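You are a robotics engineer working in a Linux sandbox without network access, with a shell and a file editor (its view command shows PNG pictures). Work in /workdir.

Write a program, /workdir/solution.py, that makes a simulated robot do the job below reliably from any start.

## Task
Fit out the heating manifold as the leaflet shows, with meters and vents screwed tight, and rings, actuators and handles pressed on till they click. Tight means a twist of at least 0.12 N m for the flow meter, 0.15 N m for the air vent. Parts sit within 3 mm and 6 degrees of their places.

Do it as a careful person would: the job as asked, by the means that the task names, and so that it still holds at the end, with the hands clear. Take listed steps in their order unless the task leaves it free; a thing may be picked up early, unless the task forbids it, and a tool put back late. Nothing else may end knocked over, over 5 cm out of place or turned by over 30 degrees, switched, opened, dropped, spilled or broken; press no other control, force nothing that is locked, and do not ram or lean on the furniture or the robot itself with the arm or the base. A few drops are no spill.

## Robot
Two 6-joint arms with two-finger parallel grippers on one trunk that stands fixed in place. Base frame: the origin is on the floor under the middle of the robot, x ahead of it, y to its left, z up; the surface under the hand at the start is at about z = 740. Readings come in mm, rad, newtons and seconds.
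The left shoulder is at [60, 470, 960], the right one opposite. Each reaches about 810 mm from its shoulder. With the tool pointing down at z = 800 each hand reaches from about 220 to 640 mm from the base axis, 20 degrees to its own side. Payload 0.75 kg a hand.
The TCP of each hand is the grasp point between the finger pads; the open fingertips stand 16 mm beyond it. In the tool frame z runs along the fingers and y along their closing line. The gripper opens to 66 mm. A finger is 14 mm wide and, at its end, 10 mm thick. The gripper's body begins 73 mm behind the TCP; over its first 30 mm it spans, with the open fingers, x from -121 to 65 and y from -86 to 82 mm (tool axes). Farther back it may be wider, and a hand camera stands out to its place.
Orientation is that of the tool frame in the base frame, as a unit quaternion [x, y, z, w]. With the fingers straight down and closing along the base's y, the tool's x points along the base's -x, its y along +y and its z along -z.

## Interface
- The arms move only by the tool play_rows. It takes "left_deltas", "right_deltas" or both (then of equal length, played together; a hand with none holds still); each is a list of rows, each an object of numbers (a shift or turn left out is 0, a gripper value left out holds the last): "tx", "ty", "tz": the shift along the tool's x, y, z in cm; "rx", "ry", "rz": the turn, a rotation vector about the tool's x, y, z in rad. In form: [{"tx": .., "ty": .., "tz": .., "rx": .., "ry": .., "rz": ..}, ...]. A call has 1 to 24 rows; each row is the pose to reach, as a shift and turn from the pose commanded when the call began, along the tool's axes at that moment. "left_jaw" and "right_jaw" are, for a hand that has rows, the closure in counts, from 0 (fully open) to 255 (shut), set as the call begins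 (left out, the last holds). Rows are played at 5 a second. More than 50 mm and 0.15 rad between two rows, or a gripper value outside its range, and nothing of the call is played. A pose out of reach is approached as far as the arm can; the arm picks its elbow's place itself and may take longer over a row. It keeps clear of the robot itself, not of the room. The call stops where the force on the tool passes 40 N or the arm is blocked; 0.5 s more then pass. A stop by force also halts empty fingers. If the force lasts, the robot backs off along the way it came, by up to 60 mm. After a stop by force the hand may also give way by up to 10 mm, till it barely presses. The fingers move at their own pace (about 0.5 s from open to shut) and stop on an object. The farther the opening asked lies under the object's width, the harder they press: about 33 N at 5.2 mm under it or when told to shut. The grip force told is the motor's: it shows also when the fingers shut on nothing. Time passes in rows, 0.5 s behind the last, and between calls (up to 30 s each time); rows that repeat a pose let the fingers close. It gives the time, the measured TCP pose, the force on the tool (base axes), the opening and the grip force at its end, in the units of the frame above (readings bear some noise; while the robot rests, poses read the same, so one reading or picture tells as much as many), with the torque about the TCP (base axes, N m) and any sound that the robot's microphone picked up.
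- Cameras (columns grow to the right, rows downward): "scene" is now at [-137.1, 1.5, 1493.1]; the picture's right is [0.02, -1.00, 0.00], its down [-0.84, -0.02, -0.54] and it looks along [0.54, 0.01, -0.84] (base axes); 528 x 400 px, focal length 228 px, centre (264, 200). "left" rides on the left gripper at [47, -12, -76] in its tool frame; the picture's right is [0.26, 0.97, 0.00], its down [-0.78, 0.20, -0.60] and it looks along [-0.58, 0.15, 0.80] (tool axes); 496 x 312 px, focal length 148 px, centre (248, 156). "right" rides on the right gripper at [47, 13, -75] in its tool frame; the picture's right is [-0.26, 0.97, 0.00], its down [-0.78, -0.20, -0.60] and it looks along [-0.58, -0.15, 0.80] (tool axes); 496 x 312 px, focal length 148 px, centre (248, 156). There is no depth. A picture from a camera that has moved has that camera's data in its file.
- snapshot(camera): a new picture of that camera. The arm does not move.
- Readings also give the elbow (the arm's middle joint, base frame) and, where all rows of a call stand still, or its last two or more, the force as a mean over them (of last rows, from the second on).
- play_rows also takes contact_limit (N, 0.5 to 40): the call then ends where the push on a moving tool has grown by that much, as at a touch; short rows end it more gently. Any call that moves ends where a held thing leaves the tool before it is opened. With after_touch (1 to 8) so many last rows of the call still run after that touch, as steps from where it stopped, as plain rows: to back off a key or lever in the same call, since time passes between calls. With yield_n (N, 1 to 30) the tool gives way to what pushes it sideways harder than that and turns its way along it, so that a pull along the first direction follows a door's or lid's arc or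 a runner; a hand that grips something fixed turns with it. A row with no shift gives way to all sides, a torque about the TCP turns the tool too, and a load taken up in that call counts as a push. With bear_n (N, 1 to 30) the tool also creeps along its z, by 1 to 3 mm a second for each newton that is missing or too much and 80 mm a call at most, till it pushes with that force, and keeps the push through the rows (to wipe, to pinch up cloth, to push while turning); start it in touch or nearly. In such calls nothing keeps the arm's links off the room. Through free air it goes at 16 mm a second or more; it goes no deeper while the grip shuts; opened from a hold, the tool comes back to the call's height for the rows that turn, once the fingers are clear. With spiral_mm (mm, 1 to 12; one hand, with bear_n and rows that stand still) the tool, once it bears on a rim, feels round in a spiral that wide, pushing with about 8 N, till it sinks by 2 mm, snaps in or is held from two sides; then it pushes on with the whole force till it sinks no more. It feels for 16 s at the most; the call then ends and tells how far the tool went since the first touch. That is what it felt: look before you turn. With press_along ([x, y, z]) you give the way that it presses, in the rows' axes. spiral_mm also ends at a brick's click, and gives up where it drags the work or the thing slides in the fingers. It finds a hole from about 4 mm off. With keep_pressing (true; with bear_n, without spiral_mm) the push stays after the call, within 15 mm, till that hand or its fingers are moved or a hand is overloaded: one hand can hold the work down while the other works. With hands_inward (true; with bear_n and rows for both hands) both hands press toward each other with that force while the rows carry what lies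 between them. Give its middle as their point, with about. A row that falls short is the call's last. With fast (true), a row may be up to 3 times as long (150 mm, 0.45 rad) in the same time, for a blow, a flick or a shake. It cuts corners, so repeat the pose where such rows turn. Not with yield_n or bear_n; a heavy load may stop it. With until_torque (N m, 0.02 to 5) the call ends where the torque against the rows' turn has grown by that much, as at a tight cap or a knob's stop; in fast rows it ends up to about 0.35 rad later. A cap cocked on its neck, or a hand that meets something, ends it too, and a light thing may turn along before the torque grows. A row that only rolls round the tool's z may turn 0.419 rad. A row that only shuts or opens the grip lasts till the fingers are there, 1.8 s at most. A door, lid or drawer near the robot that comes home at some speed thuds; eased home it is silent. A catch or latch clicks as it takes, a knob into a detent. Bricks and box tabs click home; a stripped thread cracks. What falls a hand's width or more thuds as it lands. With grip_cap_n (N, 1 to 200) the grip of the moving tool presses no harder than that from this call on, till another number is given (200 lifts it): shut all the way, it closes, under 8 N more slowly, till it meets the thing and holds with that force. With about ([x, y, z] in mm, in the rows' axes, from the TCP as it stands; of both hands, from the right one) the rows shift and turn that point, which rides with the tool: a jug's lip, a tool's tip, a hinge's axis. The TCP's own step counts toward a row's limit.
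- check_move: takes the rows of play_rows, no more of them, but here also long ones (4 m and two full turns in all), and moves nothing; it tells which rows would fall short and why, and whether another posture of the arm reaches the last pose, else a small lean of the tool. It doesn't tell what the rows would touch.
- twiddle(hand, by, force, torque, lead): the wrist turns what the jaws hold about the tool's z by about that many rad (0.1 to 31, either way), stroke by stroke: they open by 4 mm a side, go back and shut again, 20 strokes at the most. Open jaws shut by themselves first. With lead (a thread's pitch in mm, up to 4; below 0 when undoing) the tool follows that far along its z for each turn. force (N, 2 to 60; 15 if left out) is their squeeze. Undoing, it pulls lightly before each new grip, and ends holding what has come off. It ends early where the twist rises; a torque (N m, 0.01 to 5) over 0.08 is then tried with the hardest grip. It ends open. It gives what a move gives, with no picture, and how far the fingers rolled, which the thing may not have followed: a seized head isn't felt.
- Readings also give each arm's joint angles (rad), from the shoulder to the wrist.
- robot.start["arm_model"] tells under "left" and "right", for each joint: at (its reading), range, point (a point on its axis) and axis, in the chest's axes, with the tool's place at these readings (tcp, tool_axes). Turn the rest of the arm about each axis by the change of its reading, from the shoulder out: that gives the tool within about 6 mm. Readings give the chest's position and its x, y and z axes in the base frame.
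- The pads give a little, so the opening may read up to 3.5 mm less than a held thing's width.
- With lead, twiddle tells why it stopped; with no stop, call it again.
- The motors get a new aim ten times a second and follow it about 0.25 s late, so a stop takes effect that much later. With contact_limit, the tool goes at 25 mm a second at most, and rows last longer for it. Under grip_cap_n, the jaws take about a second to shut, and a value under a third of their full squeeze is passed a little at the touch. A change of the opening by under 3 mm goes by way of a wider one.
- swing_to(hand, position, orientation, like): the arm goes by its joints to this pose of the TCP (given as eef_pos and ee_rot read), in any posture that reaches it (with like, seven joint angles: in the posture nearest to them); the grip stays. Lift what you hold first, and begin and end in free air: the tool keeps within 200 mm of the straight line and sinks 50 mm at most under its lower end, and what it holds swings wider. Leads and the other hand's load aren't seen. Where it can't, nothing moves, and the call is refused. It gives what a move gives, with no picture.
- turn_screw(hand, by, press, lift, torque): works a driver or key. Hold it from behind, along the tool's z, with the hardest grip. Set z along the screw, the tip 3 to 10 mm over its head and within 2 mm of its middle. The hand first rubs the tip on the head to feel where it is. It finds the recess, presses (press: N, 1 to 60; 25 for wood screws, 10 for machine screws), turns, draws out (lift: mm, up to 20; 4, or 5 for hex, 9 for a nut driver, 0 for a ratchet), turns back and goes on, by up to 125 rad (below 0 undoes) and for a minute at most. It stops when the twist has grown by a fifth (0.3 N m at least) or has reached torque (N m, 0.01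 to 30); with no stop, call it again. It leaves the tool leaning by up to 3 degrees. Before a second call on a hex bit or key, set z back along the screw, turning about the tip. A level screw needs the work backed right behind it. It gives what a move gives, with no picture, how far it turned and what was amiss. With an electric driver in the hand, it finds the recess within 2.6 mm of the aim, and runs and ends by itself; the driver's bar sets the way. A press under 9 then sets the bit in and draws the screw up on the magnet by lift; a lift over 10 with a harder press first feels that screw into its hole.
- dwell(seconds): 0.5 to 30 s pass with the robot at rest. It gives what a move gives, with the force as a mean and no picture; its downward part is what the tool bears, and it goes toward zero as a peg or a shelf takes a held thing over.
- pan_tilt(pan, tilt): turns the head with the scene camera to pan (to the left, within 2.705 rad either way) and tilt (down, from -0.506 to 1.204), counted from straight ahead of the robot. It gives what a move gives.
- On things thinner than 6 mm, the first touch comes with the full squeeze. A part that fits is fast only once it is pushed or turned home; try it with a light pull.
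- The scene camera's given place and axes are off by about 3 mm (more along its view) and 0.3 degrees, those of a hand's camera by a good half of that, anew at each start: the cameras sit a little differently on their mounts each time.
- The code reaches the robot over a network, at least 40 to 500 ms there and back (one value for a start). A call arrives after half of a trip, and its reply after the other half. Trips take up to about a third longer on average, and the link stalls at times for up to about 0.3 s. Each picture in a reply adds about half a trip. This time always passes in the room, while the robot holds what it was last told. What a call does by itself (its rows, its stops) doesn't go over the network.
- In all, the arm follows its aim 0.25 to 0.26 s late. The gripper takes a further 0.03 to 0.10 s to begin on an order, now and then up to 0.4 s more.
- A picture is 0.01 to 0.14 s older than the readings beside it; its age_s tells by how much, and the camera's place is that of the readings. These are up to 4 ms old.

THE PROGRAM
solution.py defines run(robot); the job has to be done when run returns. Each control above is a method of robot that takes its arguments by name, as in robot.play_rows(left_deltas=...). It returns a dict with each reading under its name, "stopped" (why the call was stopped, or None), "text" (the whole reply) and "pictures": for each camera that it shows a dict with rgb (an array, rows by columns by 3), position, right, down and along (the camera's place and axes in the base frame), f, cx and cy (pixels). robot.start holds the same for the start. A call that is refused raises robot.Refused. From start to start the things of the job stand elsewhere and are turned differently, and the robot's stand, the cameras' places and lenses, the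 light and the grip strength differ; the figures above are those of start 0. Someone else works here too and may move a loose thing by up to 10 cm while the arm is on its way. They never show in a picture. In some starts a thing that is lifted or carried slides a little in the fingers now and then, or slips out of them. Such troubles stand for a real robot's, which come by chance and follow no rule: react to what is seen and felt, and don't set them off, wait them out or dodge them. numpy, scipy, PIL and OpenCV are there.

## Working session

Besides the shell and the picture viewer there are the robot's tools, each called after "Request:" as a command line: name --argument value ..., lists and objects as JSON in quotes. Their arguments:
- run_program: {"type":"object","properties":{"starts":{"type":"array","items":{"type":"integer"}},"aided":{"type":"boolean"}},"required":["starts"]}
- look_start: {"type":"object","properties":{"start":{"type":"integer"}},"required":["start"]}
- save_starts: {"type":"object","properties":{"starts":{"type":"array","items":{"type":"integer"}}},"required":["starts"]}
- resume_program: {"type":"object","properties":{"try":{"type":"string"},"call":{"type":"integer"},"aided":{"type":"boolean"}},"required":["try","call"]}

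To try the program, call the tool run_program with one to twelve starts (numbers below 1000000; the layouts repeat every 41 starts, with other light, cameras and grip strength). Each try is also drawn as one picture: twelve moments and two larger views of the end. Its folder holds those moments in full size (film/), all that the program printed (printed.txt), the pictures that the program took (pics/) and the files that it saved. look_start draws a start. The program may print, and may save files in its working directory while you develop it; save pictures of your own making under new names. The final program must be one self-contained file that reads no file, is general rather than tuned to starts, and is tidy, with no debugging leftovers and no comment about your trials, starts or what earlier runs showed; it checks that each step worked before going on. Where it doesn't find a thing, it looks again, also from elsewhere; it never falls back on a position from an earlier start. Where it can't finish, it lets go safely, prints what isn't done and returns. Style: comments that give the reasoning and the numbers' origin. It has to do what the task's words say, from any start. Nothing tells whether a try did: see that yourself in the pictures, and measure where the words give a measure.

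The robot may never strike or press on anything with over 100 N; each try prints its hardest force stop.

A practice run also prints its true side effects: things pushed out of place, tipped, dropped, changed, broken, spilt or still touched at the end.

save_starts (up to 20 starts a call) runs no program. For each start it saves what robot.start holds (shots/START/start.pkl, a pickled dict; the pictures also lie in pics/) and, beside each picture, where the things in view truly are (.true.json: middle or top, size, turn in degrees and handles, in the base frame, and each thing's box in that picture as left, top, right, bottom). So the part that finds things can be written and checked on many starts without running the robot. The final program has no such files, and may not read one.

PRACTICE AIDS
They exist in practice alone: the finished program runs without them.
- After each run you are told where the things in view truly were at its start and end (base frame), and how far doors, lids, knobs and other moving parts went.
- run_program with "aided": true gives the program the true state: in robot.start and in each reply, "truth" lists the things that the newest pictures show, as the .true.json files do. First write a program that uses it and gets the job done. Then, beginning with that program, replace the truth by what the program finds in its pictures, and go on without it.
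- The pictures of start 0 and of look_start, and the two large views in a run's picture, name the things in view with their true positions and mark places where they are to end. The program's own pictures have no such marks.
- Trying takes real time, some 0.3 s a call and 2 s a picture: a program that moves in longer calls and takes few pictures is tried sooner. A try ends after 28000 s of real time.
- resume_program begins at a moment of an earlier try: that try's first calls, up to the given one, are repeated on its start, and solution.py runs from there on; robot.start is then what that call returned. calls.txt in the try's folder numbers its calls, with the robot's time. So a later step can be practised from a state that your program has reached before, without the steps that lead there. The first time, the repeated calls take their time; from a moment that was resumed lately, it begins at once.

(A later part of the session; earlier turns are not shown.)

```bash
cd /workdir; cat src/d_kit.py | cut -c1-220
```

```text
from c_calib import *  # DEV

# ---------------------------------------------------------------- the kit's shapes
#
# All sizes were measured in the hand cameras' pictures. A solid is the 32 corners of a prism.

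def post(radius, low, high, at=(0.0, 0.0)):
    """An upright cylinder."""
    rim = radius * heading(np.arange(16) * np.pi / 8) + [*at, 0]
    return np.vstack([rim + low * EZ, rim + high * EZ])


def block(xs, ys, zs):
    """A box between two x, two y and two z."""
    return np.tile([[x, y, z] for x in xs for y in ys for z in zs], (4, 1)).astype(float)


class Kind:
    """A kind of loose part. Its frame sits at its middle, z from foot to top, y along a handle's wings.

    stack: its sections as (radius, from, to), measured from the foot; for a handle, half its
    thickness and half its span take the radius' place.
    holds: heights above the foot at which the fingers may take it, the best first.
    rests: tilts (degrees) at which it stays on a table, each with how little use that is for fitting it.
    """

    def __init__(self, index, name, stack, holds, rests):
        self.index, self.name, self.holds, self.rests = index, name, holds, rests
        self.winged = len(stack[0]) == 4
        self.length = max(section[-1] for section in stack)
        self.stack = np.array(stack, float)
        self.stack[:, -2:] -= self.length / 2
        self.solids = np.array([block((-s[0], s[0]), (-s[1], s[1]), s[2:]) if self.winged else post(*s)
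                                for s in self.stack])
        self.points = np.unique(self.solids.reshape(-1, 3), axis=0)
        self.radius = norm(self.points[:, :2]).max()
        steps = 2 if self.winged else 36
        self.symmetries = pose(np.zeros(3), turn(np.arange(steps)[:, None] * 2 * np.pi / steps * EZ))

    def lowest(self, rotation):
        """How far its lowest point lies under its middle."""
        return -(rotation[..., 2, :] @ self.points.T).min(-1)

    def contains(self, points, margin):
        """Which points, given in its frame, lie in it or within a margin of it."""
        x, y, z = np.asarray(points).T
        return np.any([(np.maximum(abs(x) - s[0], abs(y) - s[1]) if self.winged else np.hypot(x, y) - s[0]) < margin
                       for s in self.stack] & (z > self.stack[:, -2:-1] - margin) & (z < self.stack[:, -1:] + margin), 0)


HANDLE_STACK = [(6.5, 7.5, 0, 17), (4, 26, 7, 21)]
METER = Kind(0, "flow meter", [(9.5, 0, 13.5), (13, 13.5, 21), (9.75, 21, 36), (7, 36, 72)], (48, 56, 66, 30, 17, 3), {0: 0, 95: 2})
RING = Kind(1, "lock ring", [(14.5, 0, 13)], (6.5, 9), {0: 0, 90: 2, 180: 4})
INSERT = Kind(2, "valve insert", [(9.3, 0, 13.5), (11.4, 13.5, 23), (5, 23, 31)], (17, 20), {0: 0, 81: 2, 147: 6})
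ACTUATOR = Kind(3, "actuator", [(19.5, 0, 52.5)], (36, 24), {0: 0, 90: 2, 180: 4})
VENT = Kind(4, "air vent", [(7.75, 0, 12.5), (11, 12.5, 21), (15.2, 21, 59), (4.25, 59, 67)], (40, 52, 27), {0: 0.3, 87: 2})
THERMOMETER = Kind(5, "thermometer", [(4.25, 0, 21.5), (19, 21.5, 34)], (27, 30, 9), {0: 0.8, 56: 0.8, 90: 2, 180: 4})
BLUE_HANDLE = Kind(6, "blue handle", HANDLE_STACK, (12, 8, 16), {0: 0, 90: 2, 180: 4})
RED_HANDLE = Kind(7, "red handle", HANDLE_STACK, (12, 8, 16), {0: 0, 90: 2, 180: 4})
CAP = Kind(8, "inlet cap", [(19, 0, 20)], (10, 13), {0: 0, 90: 0.5, 180: 4})
KINDS = [METER, RING, INSERT, ACTUATOR, VENT, THERMOMETER, BLUE_HANDLE, RED_HANDLE, CAP]

# What else the nets know, numbered on from the kinds: the tops of the manifold's ports, wells and
# stems, its two ends, the board's sleeves, small packs, and a foot corner of a standing leaflet.
PORT, WELL, STEM, INLET, PLUG, SLEEVE, PACK, CORNER = range(9, 17)
CLASSES = 17

# The manifold's frame lies on the table under the middle ports. x runs along the bars, away from
# the inlets; the blue bar lies at y = -48 and z = 60, the red one at y = 48 and z = 80.
BLUE_BAR, RED_BAR = BARS = np.array([[0, -48.0, 60], [0, 48.0, 80]])
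LOOPS = (50, 0, -50)
MANIFOLD_MIDDLE = np.array([-30.0, 0, 0])

# Each bar's features as (class, place along the bar, top above its axis, radius).
BAR_FEATURES = ([(PORT, x, 34, 14.5) for x in LOOPS] + [(PORT, 100, 34, 12), (WELL, -100, 42, 9),
                (STEM, -153, 41, 4), (INLET, -194, 0, 0), (PLUG, 127, 0, 0)])
MANIFOLD_MARKS = [(mark, bar + [x, 0, top]) for bar in BARS for mark, x, top, _ in BAR_FEATURES]
MANIFOLD_SOLIDS = np.array(
    [post(radius, 0, bar[2] + top, (x, bar[1])) for bar in BARS for _, x, top, radius in BAR_FEATURES if radius]
    + [post(9, 0, bar[2] + 32, (-153, bar[1])) for bar in BARS]
    + [block(xs, bar[1] + np.array([-r, r]), (0, bar[2] + r)) for bar in BARS
       for xs, r in (((-194, -177), 16.5), ((-177, 130), 21))]
    + [block((x - 14, x + 14), (-96, 96), (0, 7)) for x in (-85, 85)])

# The kit's board has its frame on the table under its middle. Sleeves as (x, y, radius, top).
BOARD_HALF = np.array([132.5, 170.0])
BOARD_HEIGHT = 14.0
SLEEVES = ([(x, y, 13.5, 30) for x in (36, -32) for y in (134, 76.5, 19)]
           + [(104, y, 12, 30) for y in (-76, -139.5)] + [(36, y, 8.5, 37) for y in (-55, -129)])
BOARD_MARKS = [(SLEEVE, pose([x, y, top])) for x, y, _, top in SLEEVES]
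BOARD_SOLIDS = np.array([block(*np.outer(BOARD_HALF, [-1, 1]), (0, BOARD_HEIGHT))]
                        + [post(radius, 0, top, (x, y)) for x, y, radius, top in SLEEVES])

# A leaflet is a tent card, 420 wide, 193 deep and 265 high: here a stair that encloses it, with x
# along its foot from a corner and y toward its back.
LEAFLET_SOLIDS = np.array([block((-5, 425), (96.5 * z / 265 - 14, 200), (0, z + 8)) for z in np.linspace(20, 265, 13)])

TRUNK_FRONT = 130.0


class Seat:
    """A part's place on the manifold.

    middle: where the part's middle ends up. entry: the length over which it slides in a close fit.
    guide: the length before that over which it passes loosely over something.
    thread: the last part of the entry, which is covered by screwing. torque: what counts as tight.
    """

    def __init__(self, kind, bar, along, height, entry, guide=0.0, clicks=False, thread=0.0, torque=0.0):
        self.kind, self.entry, self.mouth = kind, entry, entry + guide
        self.clicks, self.thread, self.torque = clicks, thread, torque
        self.name = "%s on the %s bar at %d" % (kind.name, "red" if bar[1] > 0 else "blue", along)
        self.middle = bar + [along, 0, height]
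        # Caps point out of the inlets; the others stand upright, handles in line with their bar.
        self.local = pose(self.middle, turn(-np.pi / 2 * EY if kind is CAP else np.pi / 2 * EZ))
        self.filled = False      # a part sits here
        self.done = False        # ... and is known to be home, clicked in or screwed tight
        self.turned = 0.0        # how far it has been screwed in


def leaflet_steps():
    """The seats in the leaflet's order."""
    return ([Seat(METER, RED_BAR, x, 56, 14, thread=5, torque=0.12) for x in LOOPS]
            + [Seat(RING, RED_BAR, x, 48, 14.5, guide=36, clicks=True) for x in LOOPS]
            + [Seat(INSERT, BLUE_BAR, x, 36, 13.5) for x in LOOPS]
            + [Seat(ACTUATOR, BLUE_BAR, x, 52, 9, guide=17, clicks=True) for x in LOOPS]
            + [Seat(VENT, bar, 100, 54, 13.5, thread=4, torque=0.15) for bar in BARS[::-1]]
            + [Seat(THERMOMETER, bar, -100, 38, 21) for bar in BARS[::-1]]
            + [Seat(kind, bar, -153, 41, 10.5, clicks=True) for kind, bar in zip((BLUE_HANDLE, RED_HANDLE), BARS)]
            + [Seat(CAP, bar, -187.5, 0, 16.5) for bar in BARS[::-1]])
```

```bash
cd /workdir; cat src/f_scene.py | cut -c1-220
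```

```text
from e_net import *  # DEV

# ---------------------------------------------------------------- what is where

def misfit(difference, weight):
    """Squared length of a difference, in spreads."""
    return difference @ weight @ difference


def loosened(weight, spread):
    return np.linalg.inv(np.linalg.inv(weight) + spread ** 2 * np.eye(3))


def robust_mean(values, weights, start):
    """The weighted mean of vectors near start, and its weight; those some spreads off count little."""
    mean = start
    for _ in range(4):
        shares = [weight / (1 + misfit(value - mean, weight) / 8) for value, weight in zip(values, weights)]
        mean = np.linalg.solve(sum(shares), sum(share @ value for share, value in zip(shares, values)))
    return mean, sum(shares)


class Thing(Sighting):
    """Something that has been sighted, with its pose from all its sightings.

    prior: points to where its top is thought to be apart from the pictures, as long as the log odds for that.
    """

    def __init__(self, sighting, scene, prior=None):
        super().__init__(sighting.mark, sighting.middle, sighting.axis, sighting.wing)
        self.kind = KINDS[self.mark] if self.mark < PORT else None
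        self.scene, self.sightings, self.belief = scene, [], 0.0
        self.prior = 0.1 * sighting.axis_toward(EZ) if prior is None else prior
        self.add(sighting)

    def add(self, sighting):
        self.sightings = sorted(self.sightings, key=lambda s: -np.trace(s.axis_weight))[:11] + [sighting]
        # True things mostly get log odds over 3 from the finder, look-alikes under 1.
        self.belief = min(self.belief + np.clip(sighting.evidence / 3, 0, 1), 4.0)
        self.middle, self.weight = robust_mean([s.middle for s in self.sightings], [s.weight for s in self.sightings], self.middle)
        self.fuse_axes()
        if self.kind:
            self.rest()
        elif self.mark == CORNER:
            covariance = np.linalg.inv(self.weight)
            self.middle = self.middle + covariance[2] * (TABLE_Z - self.middle[2]) / covariance[2, 2]

    def fuse_axes(self):
        """Starts from the line that most sightings agree with; a vote then tells the top from the foot."""
        def support(candidate):
            return sum(np.trace(s.axis_weight) ** 0.5 * np.exp(-(norm(np.cross(s.axis, candidate.axis)) / 0.35) ** 2)
                       for s in self.sightings)

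        line = max(self.sightings, key=support).axis
        axis, self.axis_weight = robust_mean([s.axis_toward(line) for s in self.sightings],
                                             [s.axis_weight for s in self.sightings], line)
        vote = sum(s.odds_toward(line) for s in self.sightings) + self.prior @ line
        self.axis, self.odds = unit(-axis if vote < 0 else axis), abs(vote)
        if is_winged(self.mark):
            self.wing = np.linalg.eigh(sum(np.trace(s.weight) * np.outer(s.wing, s.wing) for s in self.sightings))[1][:, 2]

    def rest(self):
        """Sharpens the pose by what holds the part up: a picture tells height less well than the flat table does."""
        tilt = angle(self.axis, EZ) / DEG
        floors, level = self.scene.floors_at(self.middle, self.kind.radius + 2)
        # Only these tilts are stable on level ground; in a sleeve or at an edge others are, too.
        nearest = min([0, 180] + list(self.kind.rests), key=lambda rest: abs(rest - tilt))
        if abs(nearest - tilt) < (12 if level else 4):
            self.axis = unit(self.axis * [1, 1, 0] + 1e-9 * EX) * np.sin(nearest * DEG) + EZ * np.cos(nearest * DEG)
        if is_winged(self.mark) and abs(self.wing[2]) < 0.12:
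            self.wing = unit(self.wing * [1, 1, 0])
        covariance = np.linalg.inv(self.weight)
        gap = min((floor + self.kind.lowest(self.pose[:3, :3]) - self.middle[2] for floor in floors), key=abs)
        variance = covariance[2, 2] + (0.5 if level else 1.0) ** 2
        if abs(gap) < 1.5 + 2.5 * variance ** 0.5:
            self.middle = self.middle + covariance[2] * gap / variance
            self.weight = self.weight + np.outer(EZ, EZ) / (variance - covariance[2, 2])

    def doubt(self, touched=False):
        """Lets the next pictures decide where it is; if it was touched, also how it lies."""
        if touched:
            self.sightings = [Sighting(self.mark, self.middle, self.axis, self.wing, 3.0, 0.3)]
            self.prior = self.odds / 2 * self.axis
        for s in self.sightings:
            s.middle, s.weight = self.middle, np.eye(3) / (4.0 * len(self.sightings))
        self.weight = np.eye(3) / 4.0


class Fixture:
    """The manifold or the board: a known pattern of marks, standing on the table at some x, y and yaw."""

    def __init__(self):
        self.state, self.weight = None, None
        self.first_pose = None
        self.agreeing = 0      # marks that the last picture showed in their places
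        self.missed = 0        # marks looked for in vain since it was last seen well

    @property
    def pose(self):
        return pose([*self.state[:2], TABLE_Z], turn(self.state[2] * EZ))

    def find(self, things, marks, least):
        """Tries every yaw with every thing as every mark of its class; keeps the pose that explains the most."""
        pairs = [(thing, local[:3, 3]) for thing in things for mark, local in marks
                 if thing.mark == mark and abs(thing.middle[2] - TABLE_Z - local[2, 3]) < 10]
        if len(pairs) < least:
            return False
        seen, local = np.array([t.middle[:2] for t, _ in pairs]), np.array([local for _, local in pairs])
        worth = np.array([min(thing.belief, 3) for thing, _ in pairs])
        best = (0,)
        for yaw in np.arange(0, 360, 1.5) * DEG:
            origins = seen - (local @ turn(yaw * EZ).T)[:, :2]
            distances = norm(origins[:, None] - origins)
            scores = np.exp(-(distances / 5) ** 2) @ worth
            if scores.max() > best[0]:
                best = scores.max(), [*origins[scores.argmax()], yaw], distances[scores.argmax()] < 7
        if np.sum(best[2]) < least:
            return False
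        self.state, self.weight, self.missed = np.array(best[1]), np.diag([0.01, 0.01, 100.0]), 0
        self.update([pair for pair, agrees in zip(pairs, best[2]) if agrees])
        if self.first_pose is None:
            self.first_pose = self.pose
        return True

    def update(self, pairs):
        """Takes in (sighting, where that lies in the fixture's frame) pairs; returns how many agree."""
        before, weight, agreeing = self.state, self.weight, 0
        for _ in range(5):
            weight, pull, agreeing = self.weight.copy(), self.weight @ (before - self.state), 0
            for sighting, local in pairs:
                lever = self.pose[:3, :3] @ local
                miss = sighting.middle - self.pose[:3, 3] - lever
                slope = np.column_stack([EX, EY, np.cross(EZ, lever)])
                off = misfit(miss, sighting.weight)
                share = slope.T @ sighting.weight / (1 + off / 6)
                weight, pull, agreeing = weight + share @ slope, pull + share @ miss, agreeing + (off < 20)
            self.state = self.state + np.linalg.solve(weight, pull)
        self.weight = weight
        return agreeing

    def carry(self, move, spread):
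        """Notes that it has been slid on the table by about this move."""
        self.state = np.append((move @ self.pose)[:2, 3], self.state[2] + rotvec(move[:3, :3])[2])
        self.doubt(spread)

    def doubt(self, spread):
        """It may have shifted by this much, and turned by as much at 150 mm from its middle."""
        self.weight = np.linalg.inv(np.linalg.inv(self.weight) + np.diag([spread, spread, spread / 150]) ** 2)


class Scene:
    """Keeps track of the manifold, the board, the loose parts and whatever else is in the way."""

    def __init__(self):
        self.eyes, self.seats = Eyes(), leaflet_steps()
        self.manifold, self.board = Fixture(), Fixture()
        self.things = []
        self.table_edge = 0.0      # x of the table's near edge
        self.located = False       # whether the manifold and the board have been found

    @property
    def lost(self):
        """Whether a few pictures in a row have failed to show the manifold or the board where it was."""
        return max(self.manifold.missed, self.board.missed) > 24

    def parts(self, kind=None):
        """The loose parts, the surest first."""
        return sorted((t for t in self.things if t.kind and kind in (None, t.kind)), key=lambda t: -t.belief)

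    def forget(self, thing):
        self.things = [t for t in self.things if t is not thing]

    def expect(self, kind, placed, odds):
        """Notes a part that has just been set down."""
        sighting = Sighting(kind.index, placed[:3, 3], placed[:3, 2], placed[:3, 1], 2.0, 0.1)
        self.things.append(Thing(sighting, self, np.clip(odds, 0.1, 5) * sighting.axis))
        self.things[-1].belief = 2.5

    def missing(self, kind):
        """How many more parts of a kind are needed than are known to lie about."""
        return sum(seat.kind is kind and not seat.filled for seat in self.seats) - sum(t.belief > 1.2 for t in self.parts(kind))

    def seat_pose(self, seat):
        return self.manifold.pose @ seat.local

    def seat_around(self, thing):
        """The open seat that a loose part has got into or onto, if any."""
        for seat in self.seats:
            x, y, out = apply(inverse(self.seat_pose(seat)), [thing.middle])[0]
            if seat.kind is thing.kind and not seat.filled and np.hypot(x, y) < 12 and -6 < out < seat.mouth + 5:
                return seat
        return None

    def wedged(self, thing):
        """Whether a part has got jammed over the wall of one of the board's sleeves."""
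        walls = np.vstack([post(radius, 22, 22, (x, y)) for x, y, radius, _ in SLEEVES])
        return thing.kind.contains(apply(inverse(thing.pose) @ self.board.pose, walls), -4.5).any()

    def floors_at(self, point, radius):
        """The heights on which a part at this point may rest, and whether the ground there is level and bare."""
        if not self.located:
            return (TABLE_Z, TABLE_Z + BOARD_HEIGHT), False
        local = apply(inverse(self.board.pose), [point])[0]
        outside = np.max(np.abs(local[:2]) - BOARD_HALF)
        floors = [TABLE_Z] * int(outside > -radius) + [TABLE_Z + BOARD_HEIGHT] * int(outside < 4)
        by_sleeve = any(np.hypot(local[0] - x, local[1] - y) < r + radius for x, y, r, _ in SLEEVES)
        return floors, len(floors) == 1 and not by_sleeve

    def in_work_area(self, points):
        """The kit's own stretch of the table: from 75 mm past the manifold to 300 mm past the board."""
        return ((apply(inverse(self.manifold.first_pose), points)[..., 0] < 205)
                & np.all(apply(inverse(self.board.first_pose), points)[..., :2] < [330, 470], -1))

    def plausible(self, sighting):
        """Whether a sighting can be what it is taken for, rather than a print on the leaflet or a fitted part."""
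        height = sighting.middle[2] - TABLE_Z
        if not -25 < height < (35 if sighting.mark == CORNER else 215):
            return False
        if not self.located:
            return True
        if sighting.mark >= PORT:
            x, y, _ = apply(inverse(self.manifold.first_pose), [sighting.middle])[0]
            return sighting.mark != CORNER or (-930 < x < 160 and y > 90)
        local = apply(inverse(self.manifold.pose), [sighting.middle])[0]
        on_manifold = abs(local[0] + 40) < 185 and abs(local[1]) < 80
        if any(seat.filled and norm(local - seat.middle) < (22 if seat.kind.index == sighting.mark else 12) for seat in self.seats):
            return False
        # A bare port looks much like a ring or a cap.
        if (any(norm(local - mark + 4 * EZ) < 9 for _, mark in MANIFOLD_MARKS)
                and not any(seat.kind.index == sighting.mark and norm(local - seat.middle) < 15 for seat in self.seats)):
            return False
        return self.in_work_area([sighting.middle])[0] and (height < 75 or on_manifold)

    def manifold_marks(self):
        """The marks that are not covered, and the fitted parts that show well, as (class, pose in the manifold's frame)."""
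        filled = [seat for seat in self.seats if seat.filled]
        marks = [(mark, pose(local, swing(EZ, EX) if mark in (INLET, PLUG) else np.eye(3))) for mark, local in MANIFOLD_MARKS
                 if all(norm((local - seat.middle)[:2]) > 10 for seat in filled)]
        return marks + [(seat.kind.index, seat.local) for seat in filled if seat.done and seat.kind not in (RING, INSERT)]

    def observe(self, view, search=True):
        """Takes in a picture. Without search, only the manifold is looked at."""
        if self.located:
            self.follow(view, self.manifold, self.manifold_marks())
            if search:
                self.follow(view, self.board, BOARD_MARKS)
        if not search:
            return
        expected = [t for t in self.things if view.shows(t.middle, 420) and (t.kind or t.mark >= PACK or not self.located)]
        proposed = [p for p in self.eyes.propose(view) if not PORT <= p.mark <= SLEEVE or not self.located]
        for guess in proposed:
            if PORT <= guess.mark <= PACK:
                guess.axis = -EY if guess.mark in (INLET, PLUG) else EZ
        guesses = [s for s in self.eyes.refine(view, proposed + expected, 1) if s.seen > 0.1]
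        sightings = []
        for s in sorted(self.eyes.refine(view, guesses, 2), key=lambda s: s.blur):
            ray = unit(s.middle - view.eye)
            held = view.load and (norm(s.middle - (view.tool @ view.load.pose)[:3, 3]) < 35 or view.hides(s.middle))
            if s.seen > 0.5 and self.plausible(s) and not held:
                twin = next((o for o in sightings if o.mark == s.mark and norm(np.cross(o.middle - s.middle, ray)) < 9), s)
                twin.evidence = max(twin.evidence, s.evidence)
                sightings += [s] * (twin is s)
        unseen = list(expected)
        for s in sightings:
            offs = [misfit(s.middle - t.middle, np.linalg.inv(np.linalg.inv(s.weight) + np.linalg.inv(t.weight) + 2 * np.eye(3)))
                    if t.mark == s.mark else np.inf for t in self.things]
            if offs and min(offs) < 20:
                thing = self.things[np.argmin(offs)]
                thing.add(s)
                # The refiner alone takes too much for what it is told to expect, so the finder has to agree where it looks.
                if s.evidence > -1.5 or angle(thing.middle - view.eye, -EZ) > Eyes.CONE - 4 * DEG:
                    unseen = [t for t in unseen if t is not thing]
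            elif s.evidence > 0.7:
                self.things.append(Thing(s, self))
        for thing in unseen:
            if not view.hides(thing.middle):
                # A close look from above counts most; from afar, other parts may be in the way.
                thing.belief -= np.interp(norm((thing.middle - view.eye) * [1.6, 1.6, 1]), [220, 480], [1.6, 0.25])
        self.tidy()

    def follow(self, view, fixture, marks):
        """Corrects a fixture's pose by those of its marks that the picture shows."""
        marks = [(mark, local, fixture.pose @ local) for mark, local in marks]
        marks = [m for m in marks if view.shows(m[2][:3, 3], 330) and not view.hides(m[2][:3, 3])]
        sightings = self.eyes.refine(view, [Sighting(mark, t[:3, 3], t[:3, 2], t[:3, 1]) for mark, _, t in marks])
        fixture.doubt(0.3)
        fixture.agreeing = fixture.update([(s, m[1][:3, 3]) for s, m in zip(sightings, marks) if s.seen > 0.6])
        fixture.missed = 0 if fixture.agreeing >= max(2, 0.4 * len(marks)) else fixture.missed + len(marks)

    def tidy(self):
        """Drops what is no longer believed in, and the less certain of two parts in one place."""
        def clash(thing, surer):
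            if thing.kind and surer.kind:
                return surer.kind.contains(apply(inverse(surer.pose), [thing.middle]), 3)[0]
            return thing.mark == surer.mark and norm(thing.middle - surer.middle) < (10 if thing.mark < PACK else 30)

        kept = []
        for thing in sorted(self.things, key=lambda t: -t.belief):
            if thing.belief > 0.2 and not any(norm(thing.middle - t.middle) < 45 and clash(thing, t) for t in kept):
                kept.append(thing)
        self.things = kept

    def locate(self):
        """Finds the manifold and the board among the marks sighted so far."""
        self.located = self.manifold.find(self.things, self.manifold_marks(), 6) and self.board.find(self.things, BOARD_MARKS, 4)
        if self.located:
            self.things = [t for t in self.things if not PORT <= t.mark <= SLEEVE and self.plausible(t)]
            for thing in self.parts():
                thing.rest()
        return self.located

    def leaflet_feet(self):
        """The two foot corners of the kit's leaflet, the right one first, or None. They lie 420 mm apart, roughly along y."""
        corners = [t for t in self.things if t.mark == CORNER and t.belief > 0.6]
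        pairs = [(a, b) for a in corners for b in corners if abs(norm(b.middle - a.middle) - 420) < 15
                 and b.middle[1] - a.middle[1] > 395 and apply(inverse(self.board.first_pose), [b.middle])[0, 1] < 100]
        return max(pairs, key=lambda pair: pair[0].belief * pair[1].belief, default=None)

    def leaflets(self):
        """The poses of the standing leaflets, each at its right foot corner."""
        feet, board = self.leaflet_feet(), self.board.first_pose
        if feet:
            standing = [(feet[0].middle, feet[1].middle - feet[0].middle)]
        else:      # not made out: take it to stand right behind the manifold and the board
            standing = [(corner, EY) for corner in apply(board, [[150, -560, 0], [150, -380, 0]])]
        # A corner farther to the left belongs to the neighbouring job's leaflet; till one has shown, that is taken to be near.
        corners = [t.middle for t in self.things if t.mark == CORNER and t.belief > 1.5]
        corners = [at for at in apply(inverse(board), np.reshape(corners, (-1, 3))) if at[1] > 100]
        corners += [[225, 400, 0]] * all(at[1] < 330 for at in corners)
        standing += [(corner, EY) for corner in apply(board, corners)]
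        return [pose(corner, np.column_stack([unit(foot), unit(np.cross(foot, EZ)), EZ])) for corner, foot in standing]

    def solids(self, without=(), bare=None, move=np.eye(4)):
        """Everything that the hands must keep clear of, if the manifold made a move.

        Left out are some things, and what the part on the seat bare will cover.
        """
        stand = [block((0, 195), (-900, 900), (0, 840)), block((0, TRUNK_FRONT), (-250, 250), (0, 1600))]
        if not self.located:
            # Nothing is known: anything may stand as high as the manifold, bare or fitted, and a leaflet behind it.
            return np.concatenate([stand, [block((0, 900), (-900, 900), (0, TABLE_Z + 135 + 40 * self.seats[0].filled))],
                                   apply(pose([540, 900, TABLE_Z], turn(-np.pi / 2 * EZ)), LEAFLET_SOLIDS * [4.3, 1, 1])])
        manifold = move @ self.manifold.pose
        groups = [stand, apply(manifold, MANIFOLD_SOLIDS), apply(self.board.pose, BOARD_SOLIDS),
                  # The neighbouring jobs on both sides.
                  apply(self.manifold.first_pose, [block((205, 900), (-300, 500), (0, 130))]),
                  apply(self.board.first_pose, [block((-300, 500), (470, 900), (0, 30))])]
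        groups += [apply(manifold @ seat.local, seat.kind.solids) for seat in self.seats if seat.filled]
        groups += [apply(leaflet, LEAFLET_SOLIDS) for leaflet in self.leaflets()]
        for thing in self.things:
            if thing.kind and thing not in without:
                groups.append(apply(thing.pose, thing.kind.solids))
            elif thing.mark == PACK and thing.belief > 1.5:
                groups.append([post(43, 0, TABLE_Z + 20, thing.middle[:2])])
        solids = np.concatenate(groups)
        if bare is None:
            return solids
        cover = np.abs(apply(bare.local, bare.kind.points) - bare.middle).max(0)[:2] + 1
        return solids[np.any(np.abs(apply(inverse(manifold), solids) - bare.middle)[..., :2] > cover, (1, 2))]
```

```bash
cd /workdir; sed -n 1,330p src/h_work.py | cut -c1-220
```

```text
from g_plan import *  # DEV

# ---------------------------------------------------------------- handling a part

class Load:
    """A part between the fingers. They fix its y and keep its axis square to y; it may still slide and swivel."""

    def __init__(self, kind, held, width, odds):
        self.kind, self.width, self.odds = kind, width, min(odds, 7.0)
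        self.pose = self.gripped = held       # in the tool frame: as known now, and as expected from the grip
        self.spreads = np.array([0.9, 0.9, 0.03])

    def moved(self, change):
        """The gripped pose after a slide along the tool's x and z and a swivel about its y."""
        return pose(self.gripped[:3, 3] + [change[0], 0, change[1]], turn(change[2] * EY) @ self.gripped[:3, :3])

    def squared(self, loose):
        """The pose that it takes from a loose one as the pads shut: what remains of a miss is a slide and a swivel."""
        slide = loose[:3, 3] - self.gripped[:3, 3]
        return self.moved([slide[0], slide[2], rotvec(loose[:3, :3] @ self.gripped[:3, :3].T)[1]])

    def reverse(self, odds):
        """Notes that it has been taken end for end."""
        flip = pose(np.zeros(3), turn(np.pi * EY))
        self.pose, self.gripped, self.odds = self.pose @ flip, self.gripped @ flip, odds

    def observe(self, eyes, view):
        """Corrects the pose by a picture; returns whether that showed the part."""
        slid = [self.pose @ pose(share * self.kind.length * EZ) for share in (-0.25, 0.25)]
        swivelled = [self.pose @ pose(np.zeros(3), turn(by * EY)) for by in (-0.5, 0.5)]
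        s = eyes.best_reading(view, self.kind, view.tool @ np.array([self.pose, *slid, *swivelled]))
        if s.seen < 0.5:
            return False
        self.odds += s.odds_toward((view.tool @ self.gripped)[:3, 2])
        if self.odds < 0:
            self.reverse(-self.odds)
        axes, expected = view.tool[:3, :3], view.tool @ self.gripped
        slides, swivel = axes[:, [0, 2]], np.cross(axes[:, 1], expected[:3, 2])
        axis = s.axis_toward(expected[:3, 2])
        weight = np.zeros((3, 3))
        weight[:2, :2], weight[2, 2] = slides.T @ s.weight @ slides, swivel @ s.axis_weight @ swivel + 1e-3
        seen = np.append(np.linalg.solve(weight[:2, :2], slides.T @ s.weight @ (s.middle - expected[:3, 3])),
                         np.arctan2(axis @ swivel, axis @ expected[:3, 2]))
        if misfit(seen, np.linalg.inv(np.linalg.inv(weight) + np.diag(self.spreads ** 2))) > 20:
            self.spreads = np.array([5.0, 5.0, 0.25])      # it has slid, so the picture knows better
        self.pose = self.moved(np.linalg.solve(weight + np.diag(self.spreads ** -2), weight @ seen))
        return True


class WayIn:
    """The line along which a held part comes to its seat, turned as in a given frame."""

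    def __init__(self, scene, arm, seat, frame):
        self.scene, self.arm, self.seat, self.load = scene, arm, seat, arm.load
        self.local, self.axis = inverse(scene.manifold.pose) @ frame, scene.seat_pose(seat)[:3, 2]

    def goal(self, out):
        """The tool pose at which the part is this far out of its place."""
        return shifted(self.scene.manifold.pose @ self.local, out * self.axis) @ inverse(self.load.pose)

    def hooked(self, depth, up, tilt):
        """The tool pose at which a tilted cap has its upper rim so far over the pipe, and so much too high."""
        level = self.goal(self.seat.entry - depth) @ self.load.pose
        return shifted(tipped(level, tilt), up * EZ) @ inverse(self.load.pose)

    def remaining(self):
        return (self.arm.tool @ self.load.pose - self.scene.seat_pose(self.seat))[:3, 3] @ self.axis

    def resistance(self):
        return self.arm.force @ self.axis

    def bear(self, rows, force, **options):
        self.arm.stay(rows, bear_n=force, press_along=(-self.axis @ self.arm.tool[:3, :3]).tolist(), **options)


class Twist:
    """Tells from the wrist's torque whether a screwed part is tight.

    The wrist's own friction (about 0.06 N m) shows in the readings; those taken while the part is loose tell how much.
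    """

    def __init__(self, torque):
        self.torque, self.loose, self.snug = torque, [0.06], []

    def take(self, reading, stopped):
        twist = reading - np.median(self.loose)
        # Once the part has been snug for a while, a single low reading doesn't make it loose again.
        if stopped or max([twist] + self.snug[-2:] * (len(self.snug) >= 3)) > 0.6 * self.torque:
            self.snug.append(max(twist, 0))
        else:
            self.loose, self.snug = self.loose + [reading], []

    @property
    def tight(self):
        """Readings scatter by 0.03 N m, so one has to be far over the mark, a few well over it, or many just over it."""
        return any(len(self.snug) >= least and np.mean(self.snug[-count:]) > factor * self.torque
                   for least, count, factor in ((2, 1, 2.3), (4, 3, 1.6), (14, 8, 1.15)))


class Stuck(Trouble):
    """A part didn't go in, and is still in the fingers."""


class Hands:
    """The steps that the job is made of. Each checks its outcome and raises Trouble if that is wrong."""

    def __init__(self, robot):
        self.robot, self.scene = robot, Scene()
        self.arms = [Arm(robot, "left"), Arm(robot, "right")]
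        self.planner = Planner(self.scene, self.arms)
        self.parked = set()
        self.last_seen = {}      # for each kind, where a part of it was last in a hand
        self.suspects = []       # points at which something may have gone astray

    # -------- getting there

    def way_up(self, arm, q, heights):
        """Joint readings from q upward, 10 mm apart, and the index of the first from which the hand may travel."""
        poses = shifted(arm.true(q), np.arange(10, 260, 10)[:, None] * EZ)
        ups = arm.joints(poses)
        straight = np.cumprod(arm.reaches(poses) & (ups[:, 2] > 0.52) & (np.abs(ups - np.vstack([q, ups[:-1]])) < 0.3).all(1))
        way = np.vstack([q, ups[straight > 0]])
        # Where the arm is too short to go on straight up, the shoulder lifts it as a whole.
        way = np.vstack([way, way[-1] - np.outer(0.016 * np.arange(1, 31), np.eye(6)[1])])
        free = heights.free_to_travel(arm.true(way), arm)
        return way, int(free.argmax()) if free.any() else len(way) - 1

    def travel(self, arm, goal, descend=True):
        """Goes up, over and (with descend) straight down to a pose; the other arm first makes way."""
        for other in self.arms:
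            if other is not arm:
                self.park(other)
        self.parked.discard(arm)
        self.go_over(arm, goal, descend)

    def go_over(self, arm, goal, descend):
        if not arm.reaches(goal):
            raise Trouble("a pose is out of reach")
        heights = Heights(self.scene.solids())
        (up, i), (down, j) = (self.way_up(arm, q, heights) for q in (arm.q, arm.joints(goal)))
        for extra in range(0, 30, 2):
            rise, fall = up[:i + extra + 1], down[:j + extra + 1]
            over = np.linspace(rise[-1], fall[-1], 40)
            if heights.free_to_travel(arm.true(over), arm).all():
                break
        else:
            raise Trouble("there is no free way")
        distances, rotations = apart(arm.true(over[:-1]), arm.true(over[1:]))
        over = np.linspace(over[0], over[-1], int(max(distances.max() / 32, rotations.max() / 0.1) * 39) + 2)
        # The top is held for a row, so that the lagging arm doesn't cut the corner on its way down.
        fall = fall if descend else fall[j:]
        stopped = arm.follow(np.vstack([rise[2::2], over, *([fall[-1], fall[:-1:2][::-1]] if len(fall) > 1 else [])]))
        self.feel_load(arm)
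        if stopped:
            raise Trouble("the way was stopped: %s" % stopped)

    def park(self, arm):
        """High up in front of its own shoulder, an arm is clear of the other one and of everything on the table."""
        if arm not in self.parked:
            self.go_over(arm, pointing_down([330, arm.shoulder[1] * 1.06, 1060]), True)
            self.parked.add(arm)

    def hover(self, arm, goal):
        """Goes to where the hand's camera has a good view of what lies at the goal, and takes a picture."""
        backed = shifted(goal, -np.outer([70, 45, 20], goal[:3, 2]))
        backed = backed[arm.reaches(backed) & (apply(backed, BODY)[..., 0].min(-1) > TRUNK_FRONT + 10)]
        self.travel(arm, [*backed, goal][0], descend=False)
        return arm.look()

    def look_over(self, point, yaw=0.0, back=0.0, arm=None, search=True):
        """Takes in a picture of a point from above. With yaw 0 the camera looks away from the arm's shoulder."""
        arm = arm or min(self.arms, key=lambda arm: norm(arm.shoulder - point))
        outward = unit((point - arm.shoulder) * [1, 1, 0])
        yaw += np.arctan2(*outward[1::-1])
        # The camera looks 36 degrees past the fingers, so they hang before the point; if that is too far out, nearer in.
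        poses = np.array([pointing_down([*(point - back * heading(yaw) - inward * outward)[:2], max(point[2] + 90, TABLE_Z + 135)],
                                        yaw, lean * outward) for inward in [*range(0, 200, 20), -40, -80] for lean in (0.0, 0.3)])
        poses = poses[arm.reaches(poses) & (Heights(self.scene.solids()).gap(apply(poses, BODY), 4) > -60)]
        if not len(poses):
            return None
        if not arm.load:
            arm.aim_jaws(FULL_OPENING)
        self.travel(arm, poses[0], descend=False)
        view = arm.look()
        self.scene.observe(view, search)
        return view

    def rise(self, arm):
        """Goes straight up till the hand is free to travel; returns why it was stopped, or None."""
        way, top = self.way_up(arm, arm.q, Heights(self.scene.solids()))
        return arm.follow(way[np.r_[1:top:2, top]]) if top else None

    # -------- taking and leaving

    def feel_load(self, arm):
        if arm.load and arm.opening < 3:
            kind, arm.load = arm.load.kind, None
            self.last_seen[kind] = arm.tool[:3, 3] * [1, 1, 0] + TABLE_Z * EZ
            raise Trouble("the %s slipped out" % kind.name)

    def best_tool(self, arm, heights, frames, held, span, away=STRAIGHT_UP):
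        """Of the frames that a part may take, the one that suits the hand best, and the opening to work with."""
        tools = frames @ inverse(held)
        for eased in range(3):
            costs = self.planner.rate([arm], heights, tools, span, away, eased)[0] + 0.1 * apart(tools, arm.tool)[1]
            best = costs.argmin()
            if np.isfinite(costs[best]):
                room = heights.room(tools[best:best + 1], span, eased)[0]
                return frames[best], min(span + 2 * heights.PLAY[room - 1], FULL_OPENING)
        raise Trouble("there is no room for the hand")

    def sight(self, thing, view):
        """Takes in a picture that has to show the thing."""
        before = thing.sightings[-1]
        self.scene.observe(view)
        if thing.sightings[-1] is before or thing not in self.scene.things:
            thing.belief -= 1
            self.scene.tidy()
            raise Trouble("the %s isn't where it was" % thing.kind.name)

    def choose_frame(self, plan, frames):
        """Of the frames in which the planned thing may be seen, the best for the planned grasp, and the opening for that."""
        if not len(frames):
            raise Trouble("the %s lies otherwise than it seemed" % plan.thing.kind.name)
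        seat = self.scene.seat_around(plan.thing)
        return self.best_tool(plan.arm, Heights(self.scene.solids([plan.thing], seat)), frames, inverse(plan.grasp["tool"]),
                              plan.grasp["span"], self.planner.away_from(seat))

    def close_on(self, plan):
        """Takes a look from just over the part, which is sharper, and someone may have moved it meanwhile; then grips it."""
        arm, thing, kind = plan.arm, plan.thing, plan.thing.kind
        grasp, held, width, span, _ = plan.grasp
        tips = finger_points(plan.frame @ grasp, width)[:, 2].min()
        self.travel(arm, shifted(plan.frame @ grasp, max(apply(plan.frame, kind.points)[:, 2].max() + 8 - tips, 22) * EZ))
        self.sight(thing, arm.look())
        frames = frames_of(kind, thing.pose)
        plan.frame, opening = self.choose_frame(plan, frames[apart(frames, plan.frame)[1] < 0.45])
        goal = self.planner.setbacks[-1] = plan.frame @ grasp
        arm.aim_jaws(opening)
        arm.settle(shifted(goal, (arm.tool[2, 3] - goal[2, 3]) * EZ), EZ, 1.0)
        if arm.opening > opening + 2:
            arm.stay()
        stopped = arm.move(goal, 8)
        if not stopped:
            arm.settle(goal, EZ, 1.0)
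        thing.doubt(touched=True)
        if stopped or arm.tool[2, 3] - goal[2, 3] > 3.5:
            raise Trouble("the fingers met something on their way to the %s" % kind.name)
        arm.grip(0)
        # The pads give by up to 3.5 mm, and a hexagon is 3.5 mm narrower over its flats.
        if not -5.5 < arm.opening - width < 2.5:
            closed = arm.opening
            arm.grip(opening)
            thing.belief -= 1.5
            raise Trouble("the fingers closed to %.0f mm on the %s, not to %.0f" % (closed, kind.name, width))
        arm.load = load = Load(kind, inverse(held), width, thing.odds)
        load.pose = load.gripped = load.squared(inverse(arm.tool) @ goal @ inverse(held))
        if thing.axis[2] < 0.999 or span != width:
            load.spreads = np.array([1.3, 1.3, 0.07])
        self.scene.forget(thing)

    def pick(self, plan):
        arm, thing, kind = plan.arm, plan.thing, plan.thing.kind
        self.last_seen[kind] = thing.middle
        # Should this fail, the next plan will rather try another way.
        self.planner.setbacks.append(plan.frame @ plan.grasp["tool"])
        arm.aim_jaws(FULL_OPENING)
        view = self.hover(arm, self.planner.setbacks[-1])
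        thing.doubt()
        self.sight(thing, view)
        plan.frame, _ = self.choose_frame(plan, frames_of(kind, thing.pose))
        self.close_on(plan)
        shifts = self.way_out(arm, self.scene.seat_around(thing))
        if shifts:
            stopped = any(arm.move(goal, 8) for goal in [shifted(arm.tool, shift) for shift in shifts])
        else:
            stopped = self.tug(plan)
        stopped = stopped or self.rise(arm)
        self.feel_load(arm)
        if stopped:
            raise Trouble("the lift was stopped: %s" % arm.stopped)
        self.planner.setbacks.pop()

    def way_out(self, arm, seat):
        """The shifts that draw the load out of a seat or from under the manifold; none if it is free to go up."""
        if seat:
            return [(seat.mouth + 10) * self.scene.seat_pose(seat)[:3, 2]]
        heights, points = Heights(self.scene.solids()), apply(arm.tool @ arm.load.pose, arm.load.kind.points)
        shifts = [reach * heading(azimuth) for reach in range(0, 70, 10) for azimuth in np.arange(12) * 30 * DEG]
        shift = next((s for s in shifts if heights.gap(points + s + 45 * EZ, 0) > 0 and self.planner.rate(
            [arm], heights, shifted(arm.tool, s + 15 * EZ)[None], arm.load.width, pose([45 * EZ]), 1) < np.inf), 0 * EZ)
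        return [15 * EZ, shift + 15 * EZ] if shift.any() else []

    def tug(self, plan):
        """Raises the part just gripped by 24 mm; returns why that was stopped, or None.

        A part that is wedged against a sleeve takes the board up with it. Gentle tugs inch it out, by
        some 0.5 mm each; the fingers slide on it meanwhile, so they take it anew each time.
        """
        arm, thing, board = plan.arm, plan.thing, self.scene.board

        def held_down():
            """With a free part the reading is the joints' friction, up to 4 N; the board adds some 7 N."""
            return not arm.stopped and arm.opening > 3 and (arm.force[2] < -5.5 or arm.tool[2, 3] < start[2, 3] + 15)

        for tugs in range(80):
            # The board tends to wander, so from the second tug on it is drawn up to 8 mm and 3 degrees back.
            start = arm.tool
            back = board.first_pose @ inverse(board.pose) @ start
            share = (tugs > 0) / max(1, *np.divide(apart(start, back), (8, 0.05)))
            arm.move(shifted(between(start, back, np.array([share]))[0], 24 * EZ), 8)
            taut = arm.tool[2, 3]
            for _ in range(6):
                if held_down() and arm.tool[2, 3] < taut + 3.5:
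                    arm.stay(8)
            if not held_down():
                if tugs:
                    arm.load.spreads = np.array([4.0, 4.0, 0.2])
                return arm.stopped
            arm.move(shifted(arm.tool, -8 * EZ), 8)
            self.trace("tug %d" % tugs, arm, 0)  # DEV
            self.let_go(arm, min(arm.load.width + 16, FULL_OPENING))
            # The part and the board have come along with the fingers.
            shift = (arm.tool - start)[:3, 3] * [1, 1, 0]
            thing.middle, plan.frame = thing.middle + shift, shifted(plan.frame, shift)
            thing.doubt(touched=True)
            board.carry(pose(shift), 4.0)
            self.scene.things.append(thing)
            self.close_on(plan)
        self.let_go(arm, min(arm.load.width + 16, FULL_OPENING))
```

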